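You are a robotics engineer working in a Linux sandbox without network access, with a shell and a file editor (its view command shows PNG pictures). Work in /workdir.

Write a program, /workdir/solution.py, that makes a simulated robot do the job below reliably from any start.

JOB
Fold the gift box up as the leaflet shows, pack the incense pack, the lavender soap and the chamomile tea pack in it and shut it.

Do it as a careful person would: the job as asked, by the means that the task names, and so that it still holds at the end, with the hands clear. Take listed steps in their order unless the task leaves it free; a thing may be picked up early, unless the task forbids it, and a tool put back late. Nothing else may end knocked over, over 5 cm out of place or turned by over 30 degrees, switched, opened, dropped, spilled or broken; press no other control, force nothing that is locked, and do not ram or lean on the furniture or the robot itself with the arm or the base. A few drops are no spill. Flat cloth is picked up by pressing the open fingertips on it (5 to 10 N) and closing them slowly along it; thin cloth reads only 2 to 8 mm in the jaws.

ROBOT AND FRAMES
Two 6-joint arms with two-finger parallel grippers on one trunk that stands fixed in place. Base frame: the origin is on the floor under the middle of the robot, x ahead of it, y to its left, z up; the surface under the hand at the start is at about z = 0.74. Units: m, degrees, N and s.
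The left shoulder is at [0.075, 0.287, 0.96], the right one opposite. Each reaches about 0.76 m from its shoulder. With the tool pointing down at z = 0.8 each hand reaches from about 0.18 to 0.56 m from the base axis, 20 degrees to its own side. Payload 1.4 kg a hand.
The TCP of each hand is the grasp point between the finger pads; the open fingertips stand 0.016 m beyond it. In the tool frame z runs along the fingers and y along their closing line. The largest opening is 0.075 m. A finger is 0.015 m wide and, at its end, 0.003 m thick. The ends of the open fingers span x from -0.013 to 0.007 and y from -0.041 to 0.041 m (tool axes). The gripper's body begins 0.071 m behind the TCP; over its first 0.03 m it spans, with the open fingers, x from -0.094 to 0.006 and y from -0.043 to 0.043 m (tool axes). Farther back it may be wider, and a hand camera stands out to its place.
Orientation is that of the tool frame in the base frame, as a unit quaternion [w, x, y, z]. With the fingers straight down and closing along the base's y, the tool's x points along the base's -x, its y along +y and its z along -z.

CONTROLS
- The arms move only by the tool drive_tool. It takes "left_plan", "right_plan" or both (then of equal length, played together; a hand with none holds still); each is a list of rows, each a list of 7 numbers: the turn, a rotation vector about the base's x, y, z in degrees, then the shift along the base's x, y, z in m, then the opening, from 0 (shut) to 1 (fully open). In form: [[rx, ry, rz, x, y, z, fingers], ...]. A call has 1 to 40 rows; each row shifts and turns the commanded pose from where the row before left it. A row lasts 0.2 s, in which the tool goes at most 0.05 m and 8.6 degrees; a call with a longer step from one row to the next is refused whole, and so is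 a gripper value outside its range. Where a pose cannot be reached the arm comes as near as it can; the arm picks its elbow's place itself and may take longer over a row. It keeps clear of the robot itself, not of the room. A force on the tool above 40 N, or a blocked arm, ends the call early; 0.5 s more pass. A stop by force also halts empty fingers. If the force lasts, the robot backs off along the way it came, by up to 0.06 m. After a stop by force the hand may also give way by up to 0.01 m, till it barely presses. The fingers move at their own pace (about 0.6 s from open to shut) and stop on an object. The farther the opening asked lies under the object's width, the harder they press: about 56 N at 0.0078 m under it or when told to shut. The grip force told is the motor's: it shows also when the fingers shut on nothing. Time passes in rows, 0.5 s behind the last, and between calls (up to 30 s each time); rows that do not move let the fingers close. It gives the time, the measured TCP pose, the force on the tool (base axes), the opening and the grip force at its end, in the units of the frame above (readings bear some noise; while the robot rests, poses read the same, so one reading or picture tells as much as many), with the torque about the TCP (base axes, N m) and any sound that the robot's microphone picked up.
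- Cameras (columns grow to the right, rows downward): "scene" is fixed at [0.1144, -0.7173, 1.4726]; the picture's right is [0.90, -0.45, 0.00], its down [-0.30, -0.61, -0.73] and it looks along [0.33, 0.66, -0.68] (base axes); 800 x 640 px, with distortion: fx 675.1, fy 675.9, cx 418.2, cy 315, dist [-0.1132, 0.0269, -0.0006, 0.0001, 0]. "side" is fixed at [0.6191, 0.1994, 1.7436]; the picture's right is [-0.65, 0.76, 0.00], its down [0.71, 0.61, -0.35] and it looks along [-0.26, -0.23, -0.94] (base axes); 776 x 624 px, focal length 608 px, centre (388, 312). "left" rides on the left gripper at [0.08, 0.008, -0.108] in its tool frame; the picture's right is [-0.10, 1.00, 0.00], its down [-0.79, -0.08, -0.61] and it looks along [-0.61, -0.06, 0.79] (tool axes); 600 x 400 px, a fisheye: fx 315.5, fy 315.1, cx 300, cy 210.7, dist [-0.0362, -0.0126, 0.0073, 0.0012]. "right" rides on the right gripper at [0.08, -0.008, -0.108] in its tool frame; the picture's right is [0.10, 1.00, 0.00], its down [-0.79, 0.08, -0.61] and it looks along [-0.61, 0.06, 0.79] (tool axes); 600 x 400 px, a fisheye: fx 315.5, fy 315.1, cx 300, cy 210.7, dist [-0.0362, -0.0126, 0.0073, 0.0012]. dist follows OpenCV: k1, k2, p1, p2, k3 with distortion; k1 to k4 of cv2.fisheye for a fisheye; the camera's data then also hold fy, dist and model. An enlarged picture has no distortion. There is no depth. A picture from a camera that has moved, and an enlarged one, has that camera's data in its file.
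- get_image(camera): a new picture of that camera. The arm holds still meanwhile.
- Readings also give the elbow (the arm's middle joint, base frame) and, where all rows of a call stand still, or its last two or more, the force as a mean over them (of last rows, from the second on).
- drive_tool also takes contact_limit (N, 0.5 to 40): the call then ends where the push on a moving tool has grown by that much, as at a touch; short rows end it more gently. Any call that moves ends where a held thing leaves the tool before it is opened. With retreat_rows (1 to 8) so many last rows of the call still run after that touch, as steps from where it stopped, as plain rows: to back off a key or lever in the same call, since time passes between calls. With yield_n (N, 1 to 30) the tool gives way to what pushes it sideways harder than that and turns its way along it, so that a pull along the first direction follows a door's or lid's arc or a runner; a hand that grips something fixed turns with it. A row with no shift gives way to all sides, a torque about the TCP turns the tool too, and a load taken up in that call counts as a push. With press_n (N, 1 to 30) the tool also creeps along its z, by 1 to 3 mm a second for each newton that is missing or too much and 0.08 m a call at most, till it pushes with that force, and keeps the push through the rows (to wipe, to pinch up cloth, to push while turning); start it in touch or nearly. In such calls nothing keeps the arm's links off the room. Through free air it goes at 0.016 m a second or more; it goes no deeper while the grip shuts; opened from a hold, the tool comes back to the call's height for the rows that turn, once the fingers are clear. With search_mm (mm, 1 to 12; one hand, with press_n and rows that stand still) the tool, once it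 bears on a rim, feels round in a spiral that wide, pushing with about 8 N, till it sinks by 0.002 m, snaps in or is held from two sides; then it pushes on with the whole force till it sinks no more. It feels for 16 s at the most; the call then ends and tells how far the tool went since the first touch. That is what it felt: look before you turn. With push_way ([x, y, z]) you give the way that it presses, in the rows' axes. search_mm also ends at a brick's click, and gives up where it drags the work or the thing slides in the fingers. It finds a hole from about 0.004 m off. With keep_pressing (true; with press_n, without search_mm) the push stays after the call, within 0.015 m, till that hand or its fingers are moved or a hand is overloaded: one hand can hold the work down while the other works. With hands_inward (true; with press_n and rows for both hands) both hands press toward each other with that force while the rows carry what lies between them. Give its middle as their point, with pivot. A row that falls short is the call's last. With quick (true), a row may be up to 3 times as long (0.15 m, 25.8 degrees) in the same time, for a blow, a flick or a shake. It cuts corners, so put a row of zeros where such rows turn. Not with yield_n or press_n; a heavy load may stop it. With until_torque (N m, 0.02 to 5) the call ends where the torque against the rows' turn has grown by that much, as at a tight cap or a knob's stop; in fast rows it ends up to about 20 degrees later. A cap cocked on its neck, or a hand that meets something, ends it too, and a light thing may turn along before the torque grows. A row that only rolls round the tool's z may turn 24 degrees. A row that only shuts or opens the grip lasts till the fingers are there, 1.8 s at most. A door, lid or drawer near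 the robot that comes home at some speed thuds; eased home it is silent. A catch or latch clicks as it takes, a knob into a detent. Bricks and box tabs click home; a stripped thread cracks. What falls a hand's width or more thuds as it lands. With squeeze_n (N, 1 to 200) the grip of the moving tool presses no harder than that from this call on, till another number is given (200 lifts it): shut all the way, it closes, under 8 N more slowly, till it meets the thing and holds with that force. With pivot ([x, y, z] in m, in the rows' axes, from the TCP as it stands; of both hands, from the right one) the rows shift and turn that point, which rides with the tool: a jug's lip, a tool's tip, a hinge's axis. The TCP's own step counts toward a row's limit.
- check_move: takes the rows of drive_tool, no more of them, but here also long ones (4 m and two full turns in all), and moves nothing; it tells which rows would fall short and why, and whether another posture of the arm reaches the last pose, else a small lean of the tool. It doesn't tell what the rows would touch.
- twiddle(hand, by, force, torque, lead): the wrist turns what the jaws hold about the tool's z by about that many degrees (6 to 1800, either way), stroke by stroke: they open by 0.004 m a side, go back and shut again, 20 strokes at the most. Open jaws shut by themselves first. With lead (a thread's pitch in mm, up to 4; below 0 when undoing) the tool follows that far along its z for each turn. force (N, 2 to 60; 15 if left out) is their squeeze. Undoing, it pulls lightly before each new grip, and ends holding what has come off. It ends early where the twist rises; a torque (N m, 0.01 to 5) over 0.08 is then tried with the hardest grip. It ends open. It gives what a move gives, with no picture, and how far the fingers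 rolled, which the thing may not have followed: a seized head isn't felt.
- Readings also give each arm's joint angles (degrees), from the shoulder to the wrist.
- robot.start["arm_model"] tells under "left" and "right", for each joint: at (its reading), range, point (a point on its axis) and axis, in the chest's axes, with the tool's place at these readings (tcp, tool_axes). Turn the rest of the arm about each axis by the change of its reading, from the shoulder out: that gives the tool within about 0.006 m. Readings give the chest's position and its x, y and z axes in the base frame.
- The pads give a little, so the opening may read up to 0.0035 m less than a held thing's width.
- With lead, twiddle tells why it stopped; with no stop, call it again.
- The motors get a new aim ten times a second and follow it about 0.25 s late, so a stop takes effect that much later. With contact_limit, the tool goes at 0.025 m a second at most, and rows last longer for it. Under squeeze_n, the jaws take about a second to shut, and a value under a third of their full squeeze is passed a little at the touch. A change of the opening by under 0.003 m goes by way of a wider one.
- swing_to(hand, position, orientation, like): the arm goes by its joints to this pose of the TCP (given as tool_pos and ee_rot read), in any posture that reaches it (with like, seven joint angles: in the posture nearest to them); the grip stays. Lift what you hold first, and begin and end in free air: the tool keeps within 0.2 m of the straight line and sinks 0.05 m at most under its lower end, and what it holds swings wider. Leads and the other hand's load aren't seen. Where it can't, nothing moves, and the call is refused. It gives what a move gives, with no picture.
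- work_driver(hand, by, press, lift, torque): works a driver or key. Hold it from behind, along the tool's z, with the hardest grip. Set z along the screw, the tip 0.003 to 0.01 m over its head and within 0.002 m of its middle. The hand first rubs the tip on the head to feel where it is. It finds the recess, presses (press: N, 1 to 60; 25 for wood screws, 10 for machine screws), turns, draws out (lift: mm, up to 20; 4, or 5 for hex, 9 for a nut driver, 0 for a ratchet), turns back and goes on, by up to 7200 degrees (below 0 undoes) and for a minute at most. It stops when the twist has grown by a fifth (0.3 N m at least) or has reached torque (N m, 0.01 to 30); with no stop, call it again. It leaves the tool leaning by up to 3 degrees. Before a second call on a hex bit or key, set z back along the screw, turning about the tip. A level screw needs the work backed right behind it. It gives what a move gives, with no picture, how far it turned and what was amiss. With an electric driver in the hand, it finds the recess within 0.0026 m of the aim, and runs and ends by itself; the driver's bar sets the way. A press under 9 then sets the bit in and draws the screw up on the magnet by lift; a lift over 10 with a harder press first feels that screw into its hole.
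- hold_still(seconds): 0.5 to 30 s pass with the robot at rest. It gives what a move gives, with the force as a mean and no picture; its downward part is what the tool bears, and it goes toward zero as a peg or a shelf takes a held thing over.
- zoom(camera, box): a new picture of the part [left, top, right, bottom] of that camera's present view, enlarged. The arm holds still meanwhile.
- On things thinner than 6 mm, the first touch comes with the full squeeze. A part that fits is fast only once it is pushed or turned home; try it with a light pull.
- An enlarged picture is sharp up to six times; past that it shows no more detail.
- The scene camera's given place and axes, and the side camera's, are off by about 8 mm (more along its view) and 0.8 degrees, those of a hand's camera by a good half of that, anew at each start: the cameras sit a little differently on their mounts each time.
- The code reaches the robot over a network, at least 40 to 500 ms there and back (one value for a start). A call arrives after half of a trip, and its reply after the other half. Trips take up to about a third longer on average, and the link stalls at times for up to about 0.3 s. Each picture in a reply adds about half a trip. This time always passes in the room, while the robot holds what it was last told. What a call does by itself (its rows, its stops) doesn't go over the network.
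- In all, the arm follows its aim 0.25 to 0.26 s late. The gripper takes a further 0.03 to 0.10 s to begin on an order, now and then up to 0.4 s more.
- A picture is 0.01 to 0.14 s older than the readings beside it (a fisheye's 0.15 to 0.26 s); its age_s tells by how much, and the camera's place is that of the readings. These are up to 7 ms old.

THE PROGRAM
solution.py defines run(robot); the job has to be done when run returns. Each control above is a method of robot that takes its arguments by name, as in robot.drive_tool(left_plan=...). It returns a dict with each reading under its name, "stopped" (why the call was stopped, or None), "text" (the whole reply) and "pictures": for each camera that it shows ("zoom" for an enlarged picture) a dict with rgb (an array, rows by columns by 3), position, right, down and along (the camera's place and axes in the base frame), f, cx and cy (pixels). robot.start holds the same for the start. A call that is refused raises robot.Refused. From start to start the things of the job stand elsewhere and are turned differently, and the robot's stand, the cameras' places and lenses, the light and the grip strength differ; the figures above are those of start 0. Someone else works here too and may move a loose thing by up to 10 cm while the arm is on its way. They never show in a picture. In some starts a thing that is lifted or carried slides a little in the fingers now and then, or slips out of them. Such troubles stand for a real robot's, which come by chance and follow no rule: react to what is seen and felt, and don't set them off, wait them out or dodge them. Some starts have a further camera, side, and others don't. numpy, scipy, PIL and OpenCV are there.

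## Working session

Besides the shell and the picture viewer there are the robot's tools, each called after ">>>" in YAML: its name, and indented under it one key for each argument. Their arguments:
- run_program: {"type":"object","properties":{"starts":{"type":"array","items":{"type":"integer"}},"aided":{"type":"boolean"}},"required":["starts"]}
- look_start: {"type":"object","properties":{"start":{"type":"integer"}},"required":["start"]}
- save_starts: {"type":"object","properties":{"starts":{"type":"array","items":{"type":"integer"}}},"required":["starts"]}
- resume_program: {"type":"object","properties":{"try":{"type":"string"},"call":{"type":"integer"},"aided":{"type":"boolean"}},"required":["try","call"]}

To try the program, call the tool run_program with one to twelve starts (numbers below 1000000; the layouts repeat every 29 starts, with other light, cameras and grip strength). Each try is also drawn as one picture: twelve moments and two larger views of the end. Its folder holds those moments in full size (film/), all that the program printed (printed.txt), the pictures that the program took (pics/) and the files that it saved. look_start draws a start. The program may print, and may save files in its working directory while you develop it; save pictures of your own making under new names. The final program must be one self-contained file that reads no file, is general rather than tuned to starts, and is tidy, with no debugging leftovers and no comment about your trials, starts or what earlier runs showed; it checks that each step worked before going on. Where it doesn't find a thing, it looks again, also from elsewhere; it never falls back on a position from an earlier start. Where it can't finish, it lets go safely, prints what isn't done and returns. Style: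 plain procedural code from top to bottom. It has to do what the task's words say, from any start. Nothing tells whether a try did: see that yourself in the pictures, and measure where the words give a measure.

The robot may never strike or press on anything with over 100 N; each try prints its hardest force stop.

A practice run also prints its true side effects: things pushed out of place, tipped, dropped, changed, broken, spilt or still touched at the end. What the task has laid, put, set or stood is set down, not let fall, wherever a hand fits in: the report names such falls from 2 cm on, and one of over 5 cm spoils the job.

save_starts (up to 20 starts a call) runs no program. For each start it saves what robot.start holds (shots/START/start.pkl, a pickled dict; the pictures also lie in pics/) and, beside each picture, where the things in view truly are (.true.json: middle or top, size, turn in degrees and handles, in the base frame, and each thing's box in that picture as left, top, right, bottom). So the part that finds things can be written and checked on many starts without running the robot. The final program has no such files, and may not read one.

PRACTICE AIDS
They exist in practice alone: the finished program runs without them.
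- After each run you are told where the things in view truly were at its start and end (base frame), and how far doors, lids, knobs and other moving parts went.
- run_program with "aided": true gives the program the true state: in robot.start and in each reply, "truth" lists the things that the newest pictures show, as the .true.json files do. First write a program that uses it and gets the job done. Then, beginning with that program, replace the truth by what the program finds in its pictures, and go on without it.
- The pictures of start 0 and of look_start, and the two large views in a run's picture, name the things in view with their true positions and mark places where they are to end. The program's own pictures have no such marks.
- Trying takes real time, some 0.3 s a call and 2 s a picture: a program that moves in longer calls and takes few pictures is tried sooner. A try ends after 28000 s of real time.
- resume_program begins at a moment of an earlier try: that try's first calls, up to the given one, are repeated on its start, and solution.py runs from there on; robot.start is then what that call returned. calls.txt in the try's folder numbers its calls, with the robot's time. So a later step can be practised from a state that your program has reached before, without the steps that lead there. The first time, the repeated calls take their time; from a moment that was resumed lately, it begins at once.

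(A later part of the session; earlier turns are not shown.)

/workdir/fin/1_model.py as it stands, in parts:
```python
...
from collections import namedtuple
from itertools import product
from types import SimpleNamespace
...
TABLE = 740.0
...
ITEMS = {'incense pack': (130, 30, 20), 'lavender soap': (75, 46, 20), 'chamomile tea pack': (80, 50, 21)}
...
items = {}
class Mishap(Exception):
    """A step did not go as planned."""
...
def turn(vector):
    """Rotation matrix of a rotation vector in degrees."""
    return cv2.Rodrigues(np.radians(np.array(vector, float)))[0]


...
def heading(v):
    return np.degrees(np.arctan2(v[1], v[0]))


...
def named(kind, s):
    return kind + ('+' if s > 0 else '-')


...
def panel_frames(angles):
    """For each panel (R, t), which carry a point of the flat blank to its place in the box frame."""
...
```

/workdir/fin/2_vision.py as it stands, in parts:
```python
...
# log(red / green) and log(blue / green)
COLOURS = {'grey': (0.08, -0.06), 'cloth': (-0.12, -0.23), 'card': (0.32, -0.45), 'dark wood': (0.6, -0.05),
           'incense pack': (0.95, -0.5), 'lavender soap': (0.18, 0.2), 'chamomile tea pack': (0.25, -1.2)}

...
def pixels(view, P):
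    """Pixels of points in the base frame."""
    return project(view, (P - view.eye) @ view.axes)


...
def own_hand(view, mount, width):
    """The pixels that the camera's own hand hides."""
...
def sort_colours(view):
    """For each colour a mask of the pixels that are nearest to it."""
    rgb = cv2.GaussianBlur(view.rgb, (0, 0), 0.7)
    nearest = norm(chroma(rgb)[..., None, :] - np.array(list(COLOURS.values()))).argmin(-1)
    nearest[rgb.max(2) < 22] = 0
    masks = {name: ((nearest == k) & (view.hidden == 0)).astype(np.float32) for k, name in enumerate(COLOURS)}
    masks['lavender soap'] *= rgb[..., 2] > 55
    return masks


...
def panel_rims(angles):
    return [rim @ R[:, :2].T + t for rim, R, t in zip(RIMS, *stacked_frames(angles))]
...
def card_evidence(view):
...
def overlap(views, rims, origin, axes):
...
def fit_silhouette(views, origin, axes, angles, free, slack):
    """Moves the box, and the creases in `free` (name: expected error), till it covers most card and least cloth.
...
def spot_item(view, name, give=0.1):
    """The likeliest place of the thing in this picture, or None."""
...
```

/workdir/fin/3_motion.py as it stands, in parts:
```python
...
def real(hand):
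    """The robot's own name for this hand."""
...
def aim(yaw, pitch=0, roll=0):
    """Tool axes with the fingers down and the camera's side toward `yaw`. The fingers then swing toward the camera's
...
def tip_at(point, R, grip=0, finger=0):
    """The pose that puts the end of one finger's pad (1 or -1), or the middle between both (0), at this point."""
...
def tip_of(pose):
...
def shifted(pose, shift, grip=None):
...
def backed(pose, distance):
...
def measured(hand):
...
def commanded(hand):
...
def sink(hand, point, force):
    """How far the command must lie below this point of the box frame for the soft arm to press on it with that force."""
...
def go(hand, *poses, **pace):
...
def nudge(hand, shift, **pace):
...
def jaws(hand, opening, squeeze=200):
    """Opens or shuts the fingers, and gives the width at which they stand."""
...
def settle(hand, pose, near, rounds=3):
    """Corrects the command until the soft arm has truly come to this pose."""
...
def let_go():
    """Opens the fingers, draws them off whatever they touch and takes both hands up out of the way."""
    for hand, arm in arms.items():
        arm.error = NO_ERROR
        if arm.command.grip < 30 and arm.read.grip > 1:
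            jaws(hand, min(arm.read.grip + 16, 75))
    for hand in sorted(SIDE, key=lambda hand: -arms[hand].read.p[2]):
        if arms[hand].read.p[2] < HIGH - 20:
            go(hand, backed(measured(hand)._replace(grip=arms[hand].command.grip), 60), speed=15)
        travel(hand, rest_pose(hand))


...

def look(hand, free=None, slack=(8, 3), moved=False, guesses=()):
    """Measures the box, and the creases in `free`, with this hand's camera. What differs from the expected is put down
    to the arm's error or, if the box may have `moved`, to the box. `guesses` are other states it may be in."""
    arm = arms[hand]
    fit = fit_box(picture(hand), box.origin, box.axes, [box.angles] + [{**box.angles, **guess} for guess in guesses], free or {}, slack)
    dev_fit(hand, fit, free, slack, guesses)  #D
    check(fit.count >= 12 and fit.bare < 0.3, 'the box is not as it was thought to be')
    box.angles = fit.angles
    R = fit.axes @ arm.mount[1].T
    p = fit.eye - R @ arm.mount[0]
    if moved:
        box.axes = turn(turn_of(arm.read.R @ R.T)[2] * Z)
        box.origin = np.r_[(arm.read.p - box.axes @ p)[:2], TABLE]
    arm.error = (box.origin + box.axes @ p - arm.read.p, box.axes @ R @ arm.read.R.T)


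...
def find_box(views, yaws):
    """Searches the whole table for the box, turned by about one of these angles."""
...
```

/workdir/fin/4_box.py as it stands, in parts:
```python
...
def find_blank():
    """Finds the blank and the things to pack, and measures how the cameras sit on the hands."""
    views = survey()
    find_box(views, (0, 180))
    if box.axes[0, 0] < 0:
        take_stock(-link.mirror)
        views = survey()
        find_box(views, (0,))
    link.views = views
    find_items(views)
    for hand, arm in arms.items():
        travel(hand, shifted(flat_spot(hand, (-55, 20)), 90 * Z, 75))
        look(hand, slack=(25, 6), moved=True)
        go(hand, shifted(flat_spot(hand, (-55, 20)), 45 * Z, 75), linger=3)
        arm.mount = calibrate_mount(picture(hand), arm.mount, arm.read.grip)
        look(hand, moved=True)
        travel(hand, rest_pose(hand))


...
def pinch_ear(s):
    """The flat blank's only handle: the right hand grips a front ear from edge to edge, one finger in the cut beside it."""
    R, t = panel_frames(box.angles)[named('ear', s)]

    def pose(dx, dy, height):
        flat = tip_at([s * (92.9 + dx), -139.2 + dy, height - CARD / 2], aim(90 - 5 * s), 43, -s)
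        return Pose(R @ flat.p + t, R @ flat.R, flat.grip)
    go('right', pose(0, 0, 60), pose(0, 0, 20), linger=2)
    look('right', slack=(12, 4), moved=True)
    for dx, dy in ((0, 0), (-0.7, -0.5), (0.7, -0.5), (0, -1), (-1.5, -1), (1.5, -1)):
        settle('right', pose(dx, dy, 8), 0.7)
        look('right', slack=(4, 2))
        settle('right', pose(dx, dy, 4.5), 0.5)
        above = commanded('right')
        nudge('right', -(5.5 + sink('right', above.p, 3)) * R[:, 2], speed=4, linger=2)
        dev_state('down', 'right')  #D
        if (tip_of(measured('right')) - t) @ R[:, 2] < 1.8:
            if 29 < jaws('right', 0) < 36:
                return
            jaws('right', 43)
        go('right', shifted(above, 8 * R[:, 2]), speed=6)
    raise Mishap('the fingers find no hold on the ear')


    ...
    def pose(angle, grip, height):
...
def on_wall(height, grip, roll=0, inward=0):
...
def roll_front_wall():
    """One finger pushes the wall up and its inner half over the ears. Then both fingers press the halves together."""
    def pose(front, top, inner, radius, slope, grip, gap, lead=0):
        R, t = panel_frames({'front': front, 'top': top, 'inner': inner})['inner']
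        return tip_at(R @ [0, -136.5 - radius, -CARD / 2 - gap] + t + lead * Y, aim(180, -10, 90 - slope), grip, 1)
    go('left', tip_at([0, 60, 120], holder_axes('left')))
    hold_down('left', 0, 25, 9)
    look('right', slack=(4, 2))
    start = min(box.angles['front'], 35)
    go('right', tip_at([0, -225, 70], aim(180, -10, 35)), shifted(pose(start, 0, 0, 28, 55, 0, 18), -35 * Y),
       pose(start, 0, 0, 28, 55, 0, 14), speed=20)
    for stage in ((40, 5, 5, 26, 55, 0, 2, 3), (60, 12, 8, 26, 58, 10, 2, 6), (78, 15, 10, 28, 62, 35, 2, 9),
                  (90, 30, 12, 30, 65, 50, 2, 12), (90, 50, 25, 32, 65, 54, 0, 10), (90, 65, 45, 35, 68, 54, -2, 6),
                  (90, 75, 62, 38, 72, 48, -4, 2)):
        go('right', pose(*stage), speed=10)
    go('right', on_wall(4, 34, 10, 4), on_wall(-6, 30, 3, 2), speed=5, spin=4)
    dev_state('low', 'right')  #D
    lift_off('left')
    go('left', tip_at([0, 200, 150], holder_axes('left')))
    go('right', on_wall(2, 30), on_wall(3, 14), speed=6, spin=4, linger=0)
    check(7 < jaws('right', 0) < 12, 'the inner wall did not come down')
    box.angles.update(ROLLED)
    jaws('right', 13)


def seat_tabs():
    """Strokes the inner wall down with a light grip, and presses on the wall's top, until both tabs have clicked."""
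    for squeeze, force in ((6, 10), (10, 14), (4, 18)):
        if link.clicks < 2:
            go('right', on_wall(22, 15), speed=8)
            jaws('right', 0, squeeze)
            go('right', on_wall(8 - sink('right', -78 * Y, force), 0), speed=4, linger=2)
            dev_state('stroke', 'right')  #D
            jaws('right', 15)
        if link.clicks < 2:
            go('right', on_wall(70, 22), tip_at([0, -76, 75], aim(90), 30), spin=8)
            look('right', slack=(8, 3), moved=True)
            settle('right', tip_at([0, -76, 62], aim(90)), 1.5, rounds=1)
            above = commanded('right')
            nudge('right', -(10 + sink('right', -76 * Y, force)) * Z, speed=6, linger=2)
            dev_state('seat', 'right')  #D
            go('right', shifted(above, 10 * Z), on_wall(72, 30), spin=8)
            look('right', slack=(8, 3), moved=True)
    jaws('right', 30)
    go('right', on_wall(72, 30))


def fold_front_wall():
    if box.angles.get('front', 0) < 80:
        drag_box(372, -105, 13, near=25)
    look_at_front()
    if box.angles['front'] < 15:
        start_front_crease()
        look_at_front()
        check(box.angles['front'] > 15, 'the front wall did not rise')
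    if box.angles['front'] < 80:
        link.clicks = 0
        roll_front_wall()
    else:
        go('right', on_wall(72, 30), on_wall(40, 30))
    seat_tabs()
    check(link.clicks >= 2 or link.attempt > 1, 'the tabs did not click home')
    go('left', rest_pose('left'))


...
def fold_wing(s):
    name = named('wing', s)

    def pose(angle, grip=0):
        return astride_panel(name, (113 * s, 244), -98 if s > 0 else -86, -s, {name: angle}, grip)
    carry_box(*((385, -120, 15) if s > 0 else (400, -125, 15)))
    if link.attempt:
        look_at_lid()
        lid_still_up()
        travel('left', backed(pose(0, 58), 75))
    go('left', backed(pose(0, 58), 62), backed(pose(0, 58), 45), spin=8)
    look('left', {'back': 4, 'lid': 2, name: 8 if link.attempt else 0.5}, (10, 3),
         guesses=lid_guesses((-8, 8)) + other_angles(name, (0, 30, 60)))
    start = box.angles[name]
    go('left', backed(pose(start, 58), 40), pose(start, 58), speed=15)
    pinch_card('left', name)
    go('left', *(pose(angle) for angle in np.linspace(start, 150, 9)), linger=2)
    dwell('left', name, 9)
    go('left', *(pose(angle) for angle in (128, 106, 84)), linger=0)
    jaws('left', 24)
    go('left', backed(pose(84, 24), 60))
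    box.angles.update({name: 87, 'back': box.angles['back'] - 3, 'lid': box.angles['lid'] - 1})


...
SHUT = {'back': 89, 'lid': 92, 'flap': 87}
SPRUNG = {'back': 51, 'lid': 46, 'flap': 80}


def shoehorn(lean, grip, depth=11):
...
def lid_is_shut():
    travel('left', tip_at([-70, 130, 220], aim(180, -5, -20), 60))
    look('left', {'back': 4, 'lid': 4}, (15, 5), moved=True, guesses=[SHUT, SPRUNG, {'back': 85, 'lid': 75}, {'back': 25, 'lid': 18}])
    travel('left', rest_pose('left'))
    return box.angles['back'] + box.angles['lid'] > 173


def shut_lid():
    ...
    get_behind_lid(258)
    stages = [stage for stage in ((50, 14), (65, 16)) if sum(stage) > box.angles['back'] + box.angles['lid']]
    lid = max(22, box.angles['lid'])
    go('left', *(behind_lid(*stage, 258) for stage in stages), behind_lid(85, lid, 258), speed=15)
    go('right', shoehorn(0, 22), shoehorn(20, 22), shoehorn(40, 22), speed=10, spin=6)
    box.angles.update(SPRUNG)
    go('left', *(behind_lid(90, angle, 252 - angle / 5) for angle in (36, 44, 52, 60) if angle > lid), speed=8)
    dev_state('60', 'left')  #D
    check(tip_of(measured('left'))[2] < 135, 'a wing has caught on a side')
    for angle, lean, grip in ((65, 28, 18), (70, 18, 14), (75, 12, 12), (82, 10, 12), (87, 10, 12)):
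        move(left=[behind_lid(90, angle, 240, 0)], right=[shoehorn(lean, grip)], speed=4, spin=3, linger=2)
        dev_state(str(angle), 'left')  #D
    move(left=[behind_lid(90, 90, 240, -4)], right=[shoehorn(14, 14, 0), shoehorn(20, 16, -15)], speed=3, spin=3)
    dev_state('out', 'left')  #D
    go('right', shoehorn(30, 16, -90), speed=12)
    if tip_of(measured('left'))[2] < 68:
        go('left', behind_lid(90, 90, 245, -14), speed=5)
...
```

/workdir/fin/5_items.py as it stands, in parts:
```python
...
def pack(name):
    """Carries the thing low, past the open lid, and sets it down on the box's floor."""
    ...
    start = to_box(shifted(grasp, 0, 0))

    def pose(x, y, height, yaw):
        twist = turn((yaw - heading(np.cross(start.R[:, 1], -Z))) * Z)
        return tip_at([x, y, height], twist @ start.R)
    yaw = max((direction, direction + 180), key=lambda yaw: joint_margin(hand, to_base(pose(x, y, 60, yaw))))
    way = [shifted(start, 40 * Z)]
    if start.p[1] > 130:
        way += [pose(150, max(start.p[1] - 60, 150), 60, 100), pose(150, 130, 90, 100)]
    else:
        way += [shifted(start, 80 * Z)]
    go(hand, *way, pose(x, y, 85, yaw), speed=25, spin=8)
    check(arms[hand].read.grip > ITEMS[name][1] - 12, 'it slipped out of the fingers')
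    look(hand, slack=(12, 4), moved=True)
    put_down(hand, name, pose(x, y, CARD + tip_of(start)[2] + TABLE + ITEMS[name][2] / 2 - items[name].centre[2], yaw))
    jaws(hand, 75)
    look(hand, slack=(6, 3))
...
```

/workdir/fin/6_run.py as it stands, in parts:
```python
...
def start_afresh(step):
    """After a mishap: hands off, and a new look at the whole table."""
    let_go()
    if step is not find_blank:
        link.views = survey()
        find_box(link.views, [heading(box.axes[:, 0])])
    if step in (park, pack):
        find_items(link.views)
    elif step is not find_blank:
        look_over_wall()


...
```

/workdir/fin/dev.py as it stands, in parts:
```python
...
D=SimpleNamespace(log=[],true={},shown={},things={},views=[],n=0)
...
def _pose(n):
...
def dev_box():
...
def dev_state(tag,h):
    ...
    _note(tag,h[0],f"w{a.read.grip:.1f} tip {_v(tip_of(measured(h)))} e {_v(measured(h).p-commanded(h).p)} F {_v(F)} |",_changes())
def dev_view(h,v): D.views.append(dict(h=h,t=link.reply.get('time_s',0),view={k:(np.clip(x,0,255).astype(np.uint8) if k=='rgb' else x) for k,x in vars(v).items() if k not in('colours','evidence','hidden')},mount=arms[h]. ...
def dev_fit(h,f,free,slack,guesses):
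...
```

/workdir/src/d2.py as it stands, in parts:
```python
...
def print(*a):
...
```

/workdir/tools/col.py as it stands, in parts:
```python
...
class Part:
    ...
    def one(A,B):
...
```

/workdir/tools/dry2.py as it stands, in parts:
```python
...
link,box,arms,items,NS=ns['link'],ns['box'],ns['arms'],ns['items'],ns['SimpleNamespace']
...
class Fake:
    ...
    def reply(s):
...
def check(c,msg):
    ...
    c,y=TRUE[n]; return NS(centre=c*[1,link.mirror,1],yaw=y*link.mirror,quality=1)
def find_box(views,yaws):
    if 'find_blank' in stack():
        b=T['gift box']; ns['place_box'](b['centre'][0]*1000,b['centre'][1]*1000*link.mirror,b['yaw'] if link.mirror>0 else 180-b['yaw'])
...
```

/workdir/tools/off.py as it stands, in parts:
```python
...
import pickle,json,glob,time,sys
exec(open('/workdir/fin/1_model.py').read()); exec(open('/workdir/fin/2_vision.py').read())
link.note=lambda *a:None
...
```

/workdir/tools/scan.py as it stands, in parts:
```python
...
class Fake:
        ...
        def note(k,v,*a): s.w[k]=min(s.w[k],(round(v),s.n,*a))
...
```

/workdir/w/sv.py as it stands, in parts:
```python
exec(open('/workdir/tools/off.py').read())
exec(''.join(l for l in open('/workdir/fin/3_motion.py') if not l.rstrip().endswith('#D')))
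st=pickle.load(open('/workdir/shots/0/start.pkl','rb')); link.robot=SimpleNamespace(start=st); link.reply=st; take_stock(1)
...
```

```bash
cd /workdir && cat runs/057_start13/log.txt | grep -v "jaws . w[1-9][0-9]\|dwell\|contrast" | cut -c1-135 | head -175
```

```text
0 == find the blank 0
10 find_box [5828, 5843, 6241, 6241] est 495,-59,163 true 481,-50,163
26 find_box [6196, 6196] est 494,60,17 true 481,50,17
26 item#7 survey incense q0.94 at 622,341,750,-9 inbox 205,231,10 err 6,13,0,2
26 item#7 survey lavende q0.35 at 327,-282,750,54 inbox -261,-277,10 err 5,7,0,0
26 item#7 survey chamomi q0.65 at 556,-306,750,132 inbox -49,-368,10 err 3,8,0,0
33 look#8 l n131 b0.00 d 11,14,6 t -1,1,-2 est 494,60,17 true 481,50,17
36 look#10 l n120 b0.00 d 5,-7,-5 t 0,0,0 est 493,46,19 true 481,50,17
46 look#11 r n171 b0.00 d 9,-8,-6 t -2,1,1 est 485,51,19 true 481,50,17
49 look#13 r n172 b0.00 d -3,0,4 t 0,0,0 est 476,54,18 true 481,50,17
55 == clear the incense pack out of the way 0
55 == clear the lavender soap out of the way 0
60 item#14 near lavende q0.31 at 325,-286,749,55 inbox -250,-279,9 err 3,3,-1,1
62 item#15 near lavende q0.44 at 324,-288,749,55 inbox -251,-280,9 err 2,1,-1,1
82 item#16 near lavende q0.41 at 345,-433,750,155 inbox -275,-425,10 err 1,-4,0,1
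87 == clear the chamomile tea pack out of the way 0
91 item#17 near chamomi q0.80 at 556,-313,750,132 inbox -37,-375,10 err 3,1,0,0
94 item#18 near chamomi q0.88 at 555,-316,750,-48 inbox -39,-377,10 err 2,-2,0,0
112 item#19 near chamomi q0.84 at 582,-340,752,-4 inbox -20,-408,12 err 3,-1,2,1
117 == fold the far side up 0
134 look#20 r n191 b0.00 d -8,5,-1 t -1,1,-1 est 426,-5,16 true 436,-9,17
144 look#21 r n184 b0.00 d -10,2,1 t 0,0,-1 est 379,-64,15 true 390,-66,15
154 look#22 r n134 b0.00 d -10,4,0 t 0,0,-1 est 345,-100,14 true 357,-104,14
162 look#23 r n135 b0.00 d -6,2,0 t 0,0,-1 est 345,-100,14 true 353,-103,14
171 look#24 r n69 b0.00 d 1,2,0 t 1,0,0 est 351,-101,15 true 353,-103,14
175 look#25 r n65 b0.01 d 0,0,0 t 0,0,0 est 350,-103,15 true 353,-103,14
181 down r w42.9 tip 116,-141,2 e 0,-3,11 F 1,-1,4 | 
184 jaws r w0.0 tip 115,-141,2 e -1,-3,11 F -2,0,4 | 
191 look#26 r n74 b0.01 d -5,1,0 t 0,0,-1 est 350,-103,15 true 356,-104,14
197 down r w42.9 tip 113,-142,2 e -2,-4,12 F -3,0,5 | 
199 jaws r w0.1 tip 118,-142,2 e 3,-4,12 F -2,0,4 | 
206 look#27 r n66 b0.01 d 0,0,0 t 0,0,0 est 350,-103,15 true 356,-103,14
213 down r w42.3 tip 116,-141,-1 e -1,-4,9 F -3,0,3 | 
221 look#28 l n91 b0.00 d -13,1,0 t 0,0,-3 side-0(0) side+51(54) est 350,-103,15 true 367,-99,15
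228 STOP stopped in row 2 (left hand): the held thing left the tool; the commanded p
230 jaws l w2.1 tip 103,42,22 e -6,3,2 F 0,1,1 | ear+4 side+66
236 look#29 l n62 b0.00 d 5,2,-1 t 0,0,-1 side+68(66) est 361,-100,15 true 375,-100,15
263 look#30 l n65 b0.00 d -7,6,-3 t 1,0,-1 side-1(0) side+84(89) est 365,-100,0 true 372,-96,358
263 == fold the near side up 0
270 look#31 r n79 b0.01 d 15,-18,0 t 0,0,2 est 373,-107,1 true 372,-96,358
273 look#32 r n68 b0.00 d 0,0,0 t 0,0,0 est 366,-91,-1 true 372,-96,358
278 down r w42.7 tip -113,-140,2 e -1,1,2 F -2,-1,7 | 
280 jaws r w0.0 tip -113,-141,0 e -1,0,0 F 1,-1,2 | 
285 look#33 r n12 b0.15 d -1,-4,1 t -1,-1,-4 est 366,-91,-1 true 378,-66,353
291 down r w42.9 tip -112,-141,4 e -1,1,3 F -2,0,12 | 
295 look#34 r n17 b0.14 d 0,-1,0 t -1,0,0 est 366,-91,-1 true 379,-66,353
301 down r w43.0 tip -114,-142,4 e 0,0,3 F -3,-2,12 | 
305 look#35 r n19 b0.13 d 1,-1,0 t -1,0,0 est 366,-91,-1 true 379,-66,353
309 down r w42.9 tip -114,-142,4 e -1,1,4 F -4,-2,13 | 
314 look#36 r n24 b0.13 d 0,-1,0 t -1,0,0 est 366,-91,-1 true 379,-66,353
320 down r w42.7 tip -113,-142,4 e -3,-1,4 F -3,-3,14 | 
325 look#37 r n27 b0.12 d 1,-1,0 t -1,0,0 est 366,-91,-1 true 379,-66,353
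331 down r w43.0 tip -115,-142,4 e 2,1,4 F -4,-2,13 | 
333 !! the fingers find no hold on the ear
333 == fold the near side up 1
356 find_box [6527, 6530] est 381,-57,-8 true 379,-66,353
364 look#42 r n149 b0.01 d 3,6,0 t -1,0,-2 est 381,-57,-8 true 379,-66,353
382 look#43 r n146 b0.00 d -1,-2,-1 t -1,1,4 est 365,-100,3 true 373,-102,358
388 look#44 l n121 b0.00 d 2,9,-4 t 2,1,-2 side+84(89) side-4(1) est 371,-99,-1 true 373,-102,358
398 look#45 r n75 b0.00 d 2,-2,0 t 0,0,0 est 371,-99,-1 true 373,-102,358
403 look#46 r n67 b0.00 d 0,-1,0 t 0,0,0 est 368,-97,-1 true 373,-102,358
409 down r w42.9 tip -114,-141,0 e 1,0,0 F 0,0,3 | 
417 look#47 l n90 b0.01 d -4,1,0 t 0,0,0 side+85(89) side-48(49) est 368,-97,-1 true 375,-100,357
423 STOP stopped in row 3 (left hand): the held thing left the tool; the commanded p
424 jaws l w1.9 tip -107,39,30 e 10,-1,8 F 1,3,4 | ear--4 side-72
430 look#48 l n72 b0.02 d -6,3,0 t 0,0,0 side-74(72) est 352,-97,-1 true 370,-99,359
456 look#49 l n106 b0.02 d 3,-3,-1 t -1,0,-1 side+85(89) side-84(88) est 372,-105,13 true 370,-98,11
456 == fold the ears in 0
470 look#50 r n79 b0.00 d 3,3,0 t 0,0,3 side+85(89) side-84(88) ear+-14(-18) est 369,-101,14 true 371,-99,10
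475 jaws r w1.7 tip 104,-119,32 e 1,2,1 F -2,0,1 | ear+-14
499 look#51 r n61 b0.00 d 0,-7,1 t -1,0,-1 side+85(90) side-84(87) ear--12(-12) est 369,-101,14 true 373,-100,11
504 jaws r w1.6 tip -95,-108,30 e 3,1,1 F 0,1,0 | ear-5
528 look#52 r n84 b0.01 d -9,-5,0 t 0,-1,1 side+85(90) side-85(88) rear--11(-12) est 369,-101,14 true 372,-102,10
533 jaws r w1.9 tip -97,110,31 e 2,1,2 F 0,1,1 | side+90 side-90
566 look#53 l n78 b0.00 d -7,9,1 t -1,2,1 side+85(90) side-85(88) rear+-17(-19) est 369,-101,14 true 371,-102,10
570 jaws l w1.8 tip 104,121,33 e -1,1,2 F -1,2,0 | rear+-16 front0
597 == fold and lock the front wall 0
600 look#54 r n159 b0.01 d 12,6,1 t 2,2,0 front1(-1) top-0(0) est 369,-101,14 true 374,-100,11
606 look#55 r n29 b0.01 d -1,1,0 t -1,-1,0 side+85(90) side-85(88) est 370,-100,12 true 374,-100,11
611 jaws r w2.1 tip 93,-41,25 e 0,1,1 F -2,0,0 | 
632 look#56 r n148 b0.01 d -1,4,1 t 1,2,-1 front29(28) top0(1) est 371,-101,12 true 375,-103,11
641 look#57 r n102 b0.01 d -4,12,-1 t 0,0,0 est 370,-105,12 true 382,-113,11
658 low r w30.0 tip 10,-68,3 e 10,8,9 F 1,2,4 | ear+90 top98 inner56 front90 ear-90 side-90
667 jaws r w8.1 tip 6,-75,5 e 5,3,2 F 1,0,2 | back-2 top72 inner108
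673 jaws r w8.9 tip 1,-78,20 e 1,0,-2 F 0,0,0 | top79
676 stroke r w8.9 tip 2,-78,17 e 2,0,21 F -4,0,14 | 
682 look#58 r n34 b0.02 d 0,-1,0 t -1,0,0 est 370,-105,12 true 379,-117,11
686 >> heard: click, click
686 seat r w0.0 tip 1,-76,52 e 3,0,9 F -1,-1,6 | inner98
690 look#59 r n76 b0.01 d -1,2,1 t 0,0,0 est 376,-115,12 true 379,-117,11
696 == raise the back wall 0
700 look#60 r n97 b0.00 d 2,-2,0 t -1,1,0 est 377,-117,13 true 379,-117,11
707 jaws r w8.8 tip 3,-79,15 e 3,-1,-1 F 0,0,2 | top81
728 look#61 l n103 b0.00 d 0,6,-1 t 1,2,-2 back14(15) lid1(8) est 388,-118,7 true 389,-119,7
754 == fold the near wing 0
762 look#62 l n56 b0.05 d 2,6,-1 t 1,-1,0 back42(15) lid18(16) wing--0(1) est 400,-125,15 true 401,-128,15
768 jaws l w2.0 tip -114,176,133 e -1,2,1 F 0,-1,0 | rear+88 back15 lid16 rear-88
790 == fold the far wing 0
795 look#63 l n63 b0.04 d -4,-14,1 t 0,0,2 back38(15) lid15(13) wing+-0(1) est 385,-120,15 true 390,-125,14
801 jaws l w2.0 tip 111,192,124 e -2,3,2 F 0,0,1 | lid13
823 == fold the flap 0
829 look#64 l n55 b0.05 d -6,7,-1 t 0,-1,-1 back34(15) lid15(16) flap-1(-1) est 372,-115,0 true 376,-120,360
835 jaws l w2.4 tip -3,237,157 e -3,2,-2 F 0,0,0 | lid14
860 == set the box down for packing 0
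873 look#65 r n57 b0.01 d 4,-1,-1 t -1,1,1 est 372,-30,0 true 375,-35,359
873 look#66 r n64 b0.01 d 1,-2,0 t 1,0,0 back25(25) est 369,-30,-1 true 375,-35,359
879 == pack the incense pack 0
884 item#67 near incense q0.53 at 618,329,750,-8 inbox 243,363,10 err 2,1,0,3
886 item#68 near incense q0.60 at 617,328,752,-8 inbox 242,362,12 err 1,0,2,3
901 look#69 l n44 b0.01 d 35,0,-2 t 6,0,-13 est 369,-30,-1 true 345,-42,15
912 look#70 l n27 b0.01 d -2,2,0 t 0,1,-1 est 346,-34,12 true 344,-41,15
912 item#71 near incense q0.33 at 348,7,756,9 inbox 10,40,16 err 1,-4,-2,3
918 == pack the lavender soap 0
922 item#72 near lavende q0.36 at 345,-432,750,-25 inbox -84,-389,10 err 1,-3,0,1
925 item#73 near lavende q0.43 at 345,-432,749,155 inbox -84,-389,9 err 1,-3,-1,1
937 look#74 r n37 b0.00 d 2,0,0 t -1,1,-4 est 346,-34,12 true 344,-41,15
946 look#75 r n41 b0.00 d -1,1,0 t -1,0,0 est 343,-38,16 true 344,-41,15
946 item#76 near lavende q0.14 at 380,-38,749,106 inbox 35,-10,9 err -5,13,-4,1
954 == pack the chamomile tea pack 0
958 item#77 near chamomi q0.80 at 583,-339,751,-3 inbox 148,-355,11 err 4,0,1,2
960 item#78 near chamomi q0.88 at 581,-339,752,-4 inbox 145,-355,12 err 2,0,2,1
972 look#79 r n52 b0.01 d -2,0,0 t -2,0,-1 est 343,-38,16 true 344,-41,15
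982 look#80 r n50 b0.01 d 1,0,0 t 0,0,0 est 345,-36,17 true 344,-41,15
982 item#81 near chamomi q0.33 at 314,-57,756,107 inbox -35,-11,16 err -3,14,3,1
992 == shut the lid 0
995 look#82 r n70 b0.01 d 12,-6,-1 t 0,2,2 est 345,-36,17 true 344,-41,15
1002 jaws r w8.9 tip 7,-77,19 e 7,1,3 F 1,1,2 | 
1014 look#83 r n65 b0.02 d 3,-7,-1 t 0,1,0 est 372,-30,0 true 377,-31,1
1014 look#84 r n68 b0.02 d 1,0,0 t 0,0,0 back24(24) est 369,-23,0 true 377,-31,1
1024 look#85 r n61 b0.02 d -1,1,-1 t -1,1,0 est 369,-23,0 true 377,-31,1
1027 look#86 l n61 b0.01 d -5,7,-1 t 0,1,-2 back21(24) lid18(14) est 370,-24,0 true 377,-31,1
1034 jaws r w9.0 tip -1,-78,34 e -1,0,-2 F 0,0,1 | 
1047 60 l w0.1 tip 3,-3,135 e 3,9,26 F -2,9,11 | lid41
1049 65 l w0.1 tip 9,-14,134 e 9,5,36 F -3,10,13 | inner97 wing-81
1051 STOP stopped in row 6 (left hand): the held thing left the tool; the commanded p
1053 70 l w0.1 tip 10,-26,133 e 10,-3,44 F -3,11,16 | back91 top83 flap69 wing-76
1055 75 l w0.1 tip 12,-29,133 e 12,-3,53 F -4,15,20 | back88 lid44 flap73
1057 82 l w0.1 tip 13,-30,132 e 13,-1,65 F -6,19,26 | flap74
1059 87 l w0.1 tip 14,-32,128 e 14,-2,70 F -6,19,26 | 
1062 out l w0.1 tip 13,-42,127 e 13,-11,78 F -5,18,27 | inner95 flap39 side-88
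1064 press l w0.1 tip 20,-67,132 e 20,-35,82 F -5,7,19 | flap-7 wing-74
1082 look#87 l n1 b0.51 d 1,0,0 t 0,0,0 back85(45) lid75(23) est 370,-24,0 true 402,-110,5
1082 !! the box is not as it was thought to be
1082 == shut the lid 1
1100 find_box [1431, 1426] est 408,-88,-83 true 402,-110,5
1109 >> left (row 17: joint 4 at its end (1 is at the shoulder); short by 0.006 m and 4.0 degrees)
1111 >> left (row 3: joint 6 at its end (1 is at the shoulder); short by 0.011 m and 4.0 degrees)
1112 >> left (row 1: joint 6 at its end (1 is at the shoulder); short by 0.017 m and 5.0 degrees)
1113 >> left (row 1: joint 6 at its end (1 is at the shoulder); short by 0.018 m and 5.0 degrees)
1113 !! the arm cannot follow its path
1113 == shut the lid 2
1116 >> left (row 2: joint 4, 6 at its end (1 is at the shoulder); short by 0.009 m and 1.0 degrees)
1116 >> left (row 1: joint 4, 6 at its end (1 is at the shoulder); short by 0.019 m and 0.0 degrees)
1117 >> left (row 1: joint 4, 6 at its end (1 is at the shoulder); short by 0.018 m and 0.0 degrees)
1118 >> left (row 1: joint 4, 6 at its end (1 is at the shoulder); short by 0.018 m and 0.0 degrees)
1118 !! the arm cannot follow its path
1118 == shut the lid 3
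1121 >> left (row 1: joint 4, 6 at its end (1 is at the shoulder); short by 0.013 m and 0.0 degrees)
1122 >> left (row 1: joint 4, 6 at its end (1 is at the shoulder); short by 0.027 m and 0.0 degrees)
1123 >> left (row 1: joint 4, 6 at its end (1 is at the shoulder); short by 0.028 m and 0.0 degrees)
1124 >> left (row 1: joint 4, 6 at its end (1 is at the shoulder); short by 0.026 m and 1.0 degrees)
1124 !! the arm cannot follow its path
1124 == let go 0
1126 >> left (row 1: joint 4, 6 at its end (1 is at the shoulder); short by 0.014 m and 0.0 degrees)
1127 >> left (row 1: joint 4, 6 at its end (1 is at the shoulder); short by 0.028 m and 0.0 degrees)
1128 >> left (row 1: joint 4, 6 at its end (1 is at the shoulder); short by 0.027 m and 1.0 degrees)
1129 >> left (row 1: joint 4, 6 at its end (1 is at the shoulder); short by 0.028 m and 1.0 degrees)
1129 !! the arm cannot follow its path
1129 == let go 1
1132 >> left (row 1: joint 4, 6 at its end (1 is at the shoulder); short by 0.013 m and 0.0 degrees)
1133 >> left (row 1: joint 4, 6 at its end (1 is at the shoulder); short by 0.028 m and 0.0 degrees)
1134 >> left (row 1: joint 4, 6 at its end (1 is at the shoulder); short by 0.028 m and 0.0 degrees)
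1135 >> left (row 1: joint 4, 6 at its end (1 is at the shoulder); short by 0.026 m and 1.0 degrees)
1135 !! the arm cannot follow its path
1135 == let go 2
```

```bash
cd /workdir && cat >> tools/off.py <<'EOF'
def load(run):
    return pickle.load(open(glob.glob(f'/workdir/runs/{run}/views.pkl')[0],'rb'))
def remake(d):
    v=SimpleNamespace(**d['view']); v.rgb=v.rgb.astype(np.float32)+.5
    v.hidden=own_hand(v,d['mount'],d['width']); v.colours=sort_colours(v); v.evidence=card_evidence(v); return v
def overlay(d,v=None):
    v=v or remake(d); im=np.clip(v.rgb*1.3,0,255).astype(np.uint8).copy()
    if 'fit' in d:
        f=d['fit']; B=v.axes@f['axes'].T
        for rim in panel_rims(f['angles']): cv2.polylines(im,[(16*pixels(v,rim@B.T+v.eye-B@f['eye'])).astype(np.int32)],True,(0,255,255),1,cv2.LINE_AA,4)
    return im
def sheet(ims,cols=2,out='/workdir/v/a.jpg'):
    ims=list(ims); ims+=[ims[0]*0]*(-len(ims)%cols)
    cv2.imwrite(out,np.vstack([np.hstack(ims[i:i+cols]) for i in range(0,len(ims),cols)])[...,::-1])
EOF
cat > tools/V <<'EOF'
#!/usr/bin/env python3
# tools/V RUN idx... : overlay sheet of logged views -> v/a.jpg
exec(open('/workdir/tools/off.py').read())
ims=[]
for a in sys.argv[1:]:
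    if '_' in a: L=load(a)
    else: ims.append(overlay(L[int(a)]))
sheet(ims,2 if len(ims)<5 else 3)
EOF
chmod +x tools/V; tools/V 057_start5 51 56 61 73
```

```text
(no output)
```

View /workdir/v/a.jpg

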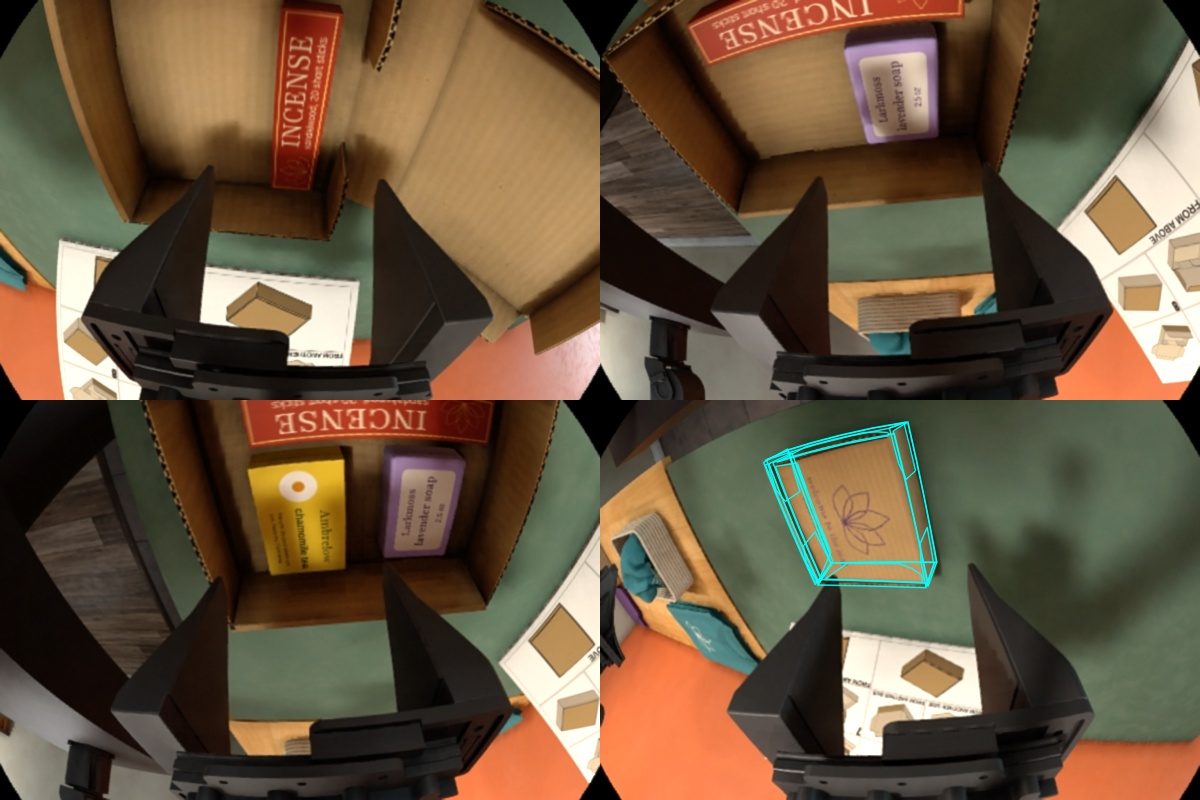

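```bash
cd /workdir && python3 - <<'EOF'
p='fin/2_vision.py'; s=open(p).read()
s=s.replace("""'card': (0.32, -0.45), 'dark wood': (0.6, -0.05),
           'incense pack'""","""'card': (0.32, -0.45), 'shade': (0.6, -0.85), 'dark wood': (0.6, -0.05),
           'incense pack'""")
s=s.replace("""    masks['lavender soap'] *= rgb[..., 2] > 55
""","""    masks['lavender soap'] *= rgb[..., 2] > 55
    masks['card'] += masks['shade'] * (rgb[..., 0] < 130)
""")
open(p,'w').write(s)
EOF
cat > w/t3.py <<'EOF'
exec(open('/workdir/tools/off.py').read())
PAL={'grey':(90,90,90),'cloth':(0,120,0),'card':(170,120,60),'shade':(90,50,0),'dark wood':(60,0,60),'incense pack':(255,0,0),'lavender soap':(160,120,255),'chamomile tea pack':(255,255,0)}
ims=[]
for run,idx in(('057_start5',((51,0),(56,1),(61,2),(67,2),(47,0))),('057_start13',((71,0),(76,1),(81,2),(14,1)))):
    L=load(run)
    for i,k in idx:
        v=remake(L[i]); n=list(ITEMS)[k]; f=spot_item(v,n,4); print(run,i,n,f and (f.centre,round(f.yaw),round(f.quality,2)))
        im=np.zeros_like(v.rgb,np.uint8)
        for c,m in v.colours.items(): im[m>0]=PAL[c]
        ims.append(cv2.resize(im,None,fx=.66,fy=.66))
sheet(ims,3)
EOF
python3 w/t3.py
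```

```text
057_start5 51 incense pack (array([379.4,  16.9, 752.5]), 1, np.float64(0.5))
057_start5 56 lavender soap (array([407.3, -48.7, 749.1]), 95, np.float64(0.14))
057_start5 61 chamomile tea pack (array([330. , -52. , 754.6]), 98, np.float64(0.3))
057_start5 67 chamomile tea pack (array([330.9, -56.4, 753.4]), 98, np.float64(0.47))
057_start5 47 incense pack (array([ 544.9, -288. ,  744. ]), 59, np.float64(0.45))
057_start13 71 incense pack (array([349.5,   7.3, 752.2]), 9, np.float64(0.4))
057_start13 76 lavender soap (array([380. , -37.2, 747.4]), 106, np.float64(0.2))
057_start13 81 chamomile tea pack (array([313.8, -55.9, 753.4]), 107, np.float64(0.36))
057_start13 14 lavender soap (array([ 324.8, -286.4,  749.2]), 55, np.float64(0.31))
```

View /workdir/v/a.jpg

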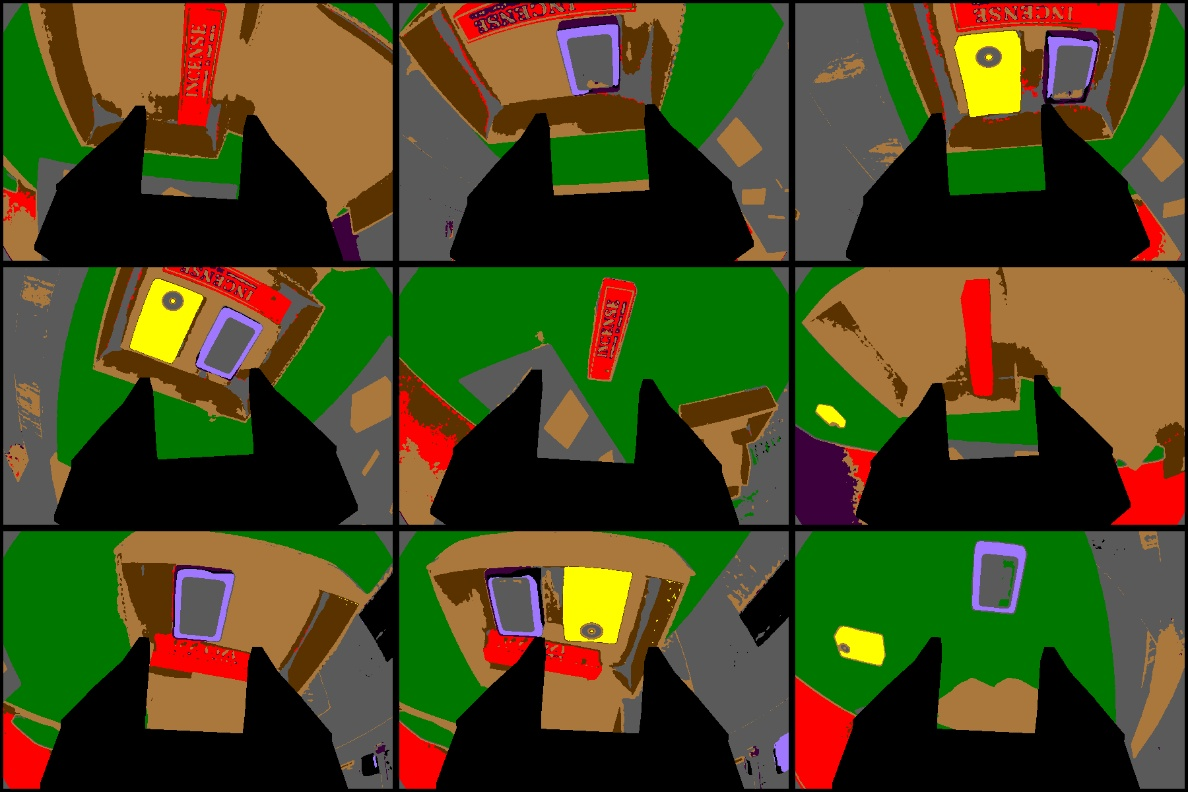

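```bash
cd /workdir && cat > tools/ed.py <<'EOF'
def sub(f,*pairs):
    p='/workdir/fin/'+f; s=open(p).read()
    for a,b in zip(pairs[::2],pairs[1::2]):
        if '…' in a:
            x,y=a.split('…'); assert s.count(x)==1,(s.count(x),x); i=s.index(x); j=s.index(y,i+len(x))+len(y); s=s[:i]+b+s[j:]
        else:
            assert s.count(a)==1,(s.count(a),a); s=s.replace(a,b)
    open(p,'w').write(s)
EOF
python3 - <<'EOF'
exec(open('/workdir/tools/ed.py').read())
sub('2_vision.py',"""    masks = {name: ((nearest == k)…    return masks
""","""    kinds = list(COLOURS)
    nearest[(nearest == kinds.index('lavender soap')) & (rgb[..., 2] < 55)] = 0
    nearest[(nearest == kinds.index('shade')) & (rgb[..., 0] < 130)] = kinds.index('card')
    nearest[view.hidden > 0] = 0
    for k in map(kinds.index, ITEMS):
        blobs = cv2.morphologyEx(np.uint8(nearest == k), cv2.MORPH_CLOSE, np.ones((3, 3), np.uint8))
        cv2.drawContours(nearest, cv2.findContours(blobs, cv2.RETR_EXTERNAL, cv2.CHAIN_APPROX_SIMPLE)[0], -1, k, cv2.FILLED)
    return {name: np.float32((nearest == k) & (view.hidden == 0)) for k, name in enumerate(kinds)}
""",'"""For each colour a mask of the pixels that are nearest to it."""','"""For each colour a mask of the pixels that are nearest to it. A pack\'s label counts as the pack."""',
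"np.array(list(COLOURS.values()))).argmin(-1)","np.array(list(COLOURS.values()))).argmin(-1).astype(np.uint8)")
sub('4_box.py',"""    go('right', pose(0, 0, 60), pose(0, 0, 20), linger=2)…    raise Mishap('the fingers find no hold on the ear')
""","""
    def touch(dx, dy):
        \"\"\"Sets the fingers down, and gives the height at which the arm reads the inner one.\"\"\"
        settle('right', pose(dx, dy, 8), 0.7)
        look('right', slack=(4, 2), least=35)
        settle('right', pose(dx, dy, 4.5), 0.5)
        nudge('right', -(5.5 + sink('right', pose(0, 0, 0).p, 3)) * R[:, 2], speed=4, linger=2)
        dev_state('down', 'right')  #D
        read = arms['right'].read
        return (tip_of(read) - s * 21.5 * read.R[:, 1])[2]
    go('right', pose(0, 0, 60), pose(0, 0, 20), linger=2)
    look('right', slack=(12, 4), moved=True)
    on_card = touch(6, 2)
    for dx, dy in ((0, 0), (-1, -0.7), (1, -0.7), (0, -1.5), (-2, -1.2), (2, -1.2)):
        nudge('right', (12 + sink('right', pose(0, 0, 0).p, 3)) * R[:, 2], speed=6)
        drop = on_card - touch(dx, dy)
        link.note('drop', round(drop, 2))  #D
        if drop > 1.4:
            return check(29 < jaws('right', 0) < 36, 'the ear slid out of the fingers')
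    raise Mishap('the fingers find no hold on the ear')
""","""    R, t = panel_frames(box.angles)[named('ear', s)]
""","""    R, t = panel_frames(box.angles)[named('ear', s)]
""",
"""def seat_tabs():…    go('right', on_wall(72, 30))

""","""def seat_tabs():
    \"\"\"Presses on the wall's top until both tabs have clicked home.\"\"\"
    for x, force in ((0, 10), (35, 15), (-35, 15)):
        if link.clicks < 2:
            go('right', tip_at([x, -76, 75], aim(90), 30), spin=8)
            look('right', slack=(8, 3), moved=True)
            settle('right', tip_at([x, -76, 62], aim(90)), 1.5, rounds=2)
            above = commanded('right')
            nudge('right', -(10 + sink('right', -76 * Y, force)) * Z, speed=6, linger=2)
            dev_state('seat', 'right')  #D
            go('right', shifted(above, 15 * Z))

""","""    jaws('right', 13)


def seat""","""    jaws('right', 13)
    go('right', on_wall(10, 24), on_wall(72, 24), speed=15)


def seat""","""    else:
        go('right', on_wall(72, 30), on_wall(40, 30))
""","",
"(113 * s, 244)","(118 * s, 244)","np.linspace(start, 150, 9)","np.linspace(start, 157, 9)","for angle in (128, 106, 84)), linger=0)\n    jaws('left', 24)\n    go('left', backed(pose(84, 24), 60))\n    box.angles.update({name: 87,","for angle in (134, 111, 88)), linger=0)\n    jaws('left', 24)\n    go('left', backed(pose(88, 24), 60))\n    box.angles.update({name: 90,",
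"[2] < 135, 'a wing","[2] < 126, 'a wing")
sub('3_motion.py',"moved=False, guesses=()):","moved=False, guesses=(), least=12):","check(fit.count >= 12 and","check(fit.count >= least and",
'''`guesses` are other states it may be in."""''','''`guesses` are other states it may be in.
    At `least` so many points of its edges must agree."""''',
"""            go(hand, backed(measured(hand)._replace(grip=arms[hand].command.grip), 60), speed=15)
""","""            with suppress(Mishap):
                go(hand, backed(measured(hand)._replace(grip=arms[hand].command.grip), 60), speed=15)
""","""def find_box(views, yaws):…    check(score > 600, 'the box is not to be seen')
""",'''def find_box(views, yaws, spread, guesses=({},)):
    """Searches the whole table for the box, turned by one of these angles give or take `spread`, in one of these states."""
    free = {'back': 12, 'lid': 8} if box.angles.get('back', 0) > 10 else {}
    fits = []
    for yaw, guess in product(yaws, guesses):
        angles = {**box.angles, **guess}
        rims = panel_rims(angles)
        places = [(np.array([x, y, TABLE]), turn((yaw + twist) * Z))
                  for x in range(220, 550, 40) for y in range(-280, 281, 40) for twist in range(-spread, spread + 1, 15)]
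        for place in sorted(places, key=lambda place: -overlap(views, rims, *place))[:2]:
            state = fit_silhouette(views, *place, angles, free, (30, 10))[1:]
            fits.append((sum(fit_silhouette([view], *state, {}, (25, 5))[0] for view in views), state))
    score, (box.origin, box.axes, box.angles) = max(fits, key=lambda fit: fit[0])
    link.note('find_box', [round(fit[0]) for fit in fits], dev_box())  #D
    check(score > 600, 'the box is not to be seen')
''')
sub('1_model.py',"from itertools","from contextlib import suppress\nfrom itertools")
sub('4_box.py',"find_box(views, (0, 180))","find_box(views, (0, 180), 60)","find_box(views, (0,))","find_box(views, (0,), 60)",
"SPRUNG = {'back': 51, 'lid': 46, 'flap': 80}\n","SPRUNG = {'back': 51, 'lid': 46, 'flap': 80}\nLID_STATES = (SHUT, SPRUNG, {'back': 85, 'lid': 75}, {'back': 48, 'lid': 24}, {'back': 25, 'lid': 16})\n",
"guesses=[SHUT, SPRUNG, {'back': 85, 'lid': 75}, {'back': 25, 'lid': 18}])","guesses=LID_STATES)")
sub('6_run.py',"find_box(link.views, [heading(box.axes[:, 0])])","find_box(link.views, [heading(box.axes[:, 0])], 30, LID_STATES if step is shut_lid else ({},))")
sub('5_items.py',"pose(150, 130, 90, 100)]","pose(150, 120, 90, 95), pose(120, 25, 90, 95)]")
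sub('dev.py',"true=dict(D.true)))","true=dict(D.true),read=tuple(arms[h].read),pose=_pose('gift box'),q=link.reply[real(h)+'_joint angles'],mirror=link.mirror))")
EOF
sed -i 's/def find_box(views,yaws):/def find_box(views,yaws,*a):/' tools/dry2.py; python3 w/t3.py; python3 - <<'EOF'
import pickle
d=pickle.load(open('/workdir/shots/0/start.pkl','rb')); print(d.keys())
EOF
```

```text
057_start5 51 incense pack (array([379.1,  16.9, 752.3]), 1, np.float64(0.75))
057_start5 56 lavender soap (array([407.3, -48.7, 749.1]), 95, np.float64(0.13))
057_start5 61 chamomile tea pack (array([330. , -52.5, 753.2]), 98, np.float64(0.27))
057_start5 67 chamomile tea pack (array([330.7, -55.6, 755.4]), 98, np.float64(0.51))
057_start5 47 incense pack (array([ 544.9, -288. ,  744.5]), 59, np.float64(0.77))
057_start13 71 incense pack (array([349.5,   7.3, 752.2]), 9, np.float64(0.4))
057_start13 76 lavender soap (array([380. , -37.4, 748. ]), 106, np.float64(0.54))
057_start13 81 chamomile tea pack (array([314.4, -57.3, 757.1]), -73, np.float64(0.41))
057_start13 14 lavender soap (array([ 324.6, -286.7,  750.3]), 55, np.float64(0.81))
dict_keys(['stopped', 'text', 'time_s', 'left_tool_pos', 'left_ee_rot', 'left_force', 'left_ft_torque', 'left_grip_width', 'left_gripper_force', 'left_joint angles', 'left_elbow', 'right_tool_pos', 'right_ee_rot', 'right_force', 'right_ft_torque', 'right_grip_width', 'right_gripper_force', 'right_joint angles', 'right_elbow', 'chest position', 'chest axes', 'pictures', 'arm_model'])
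```

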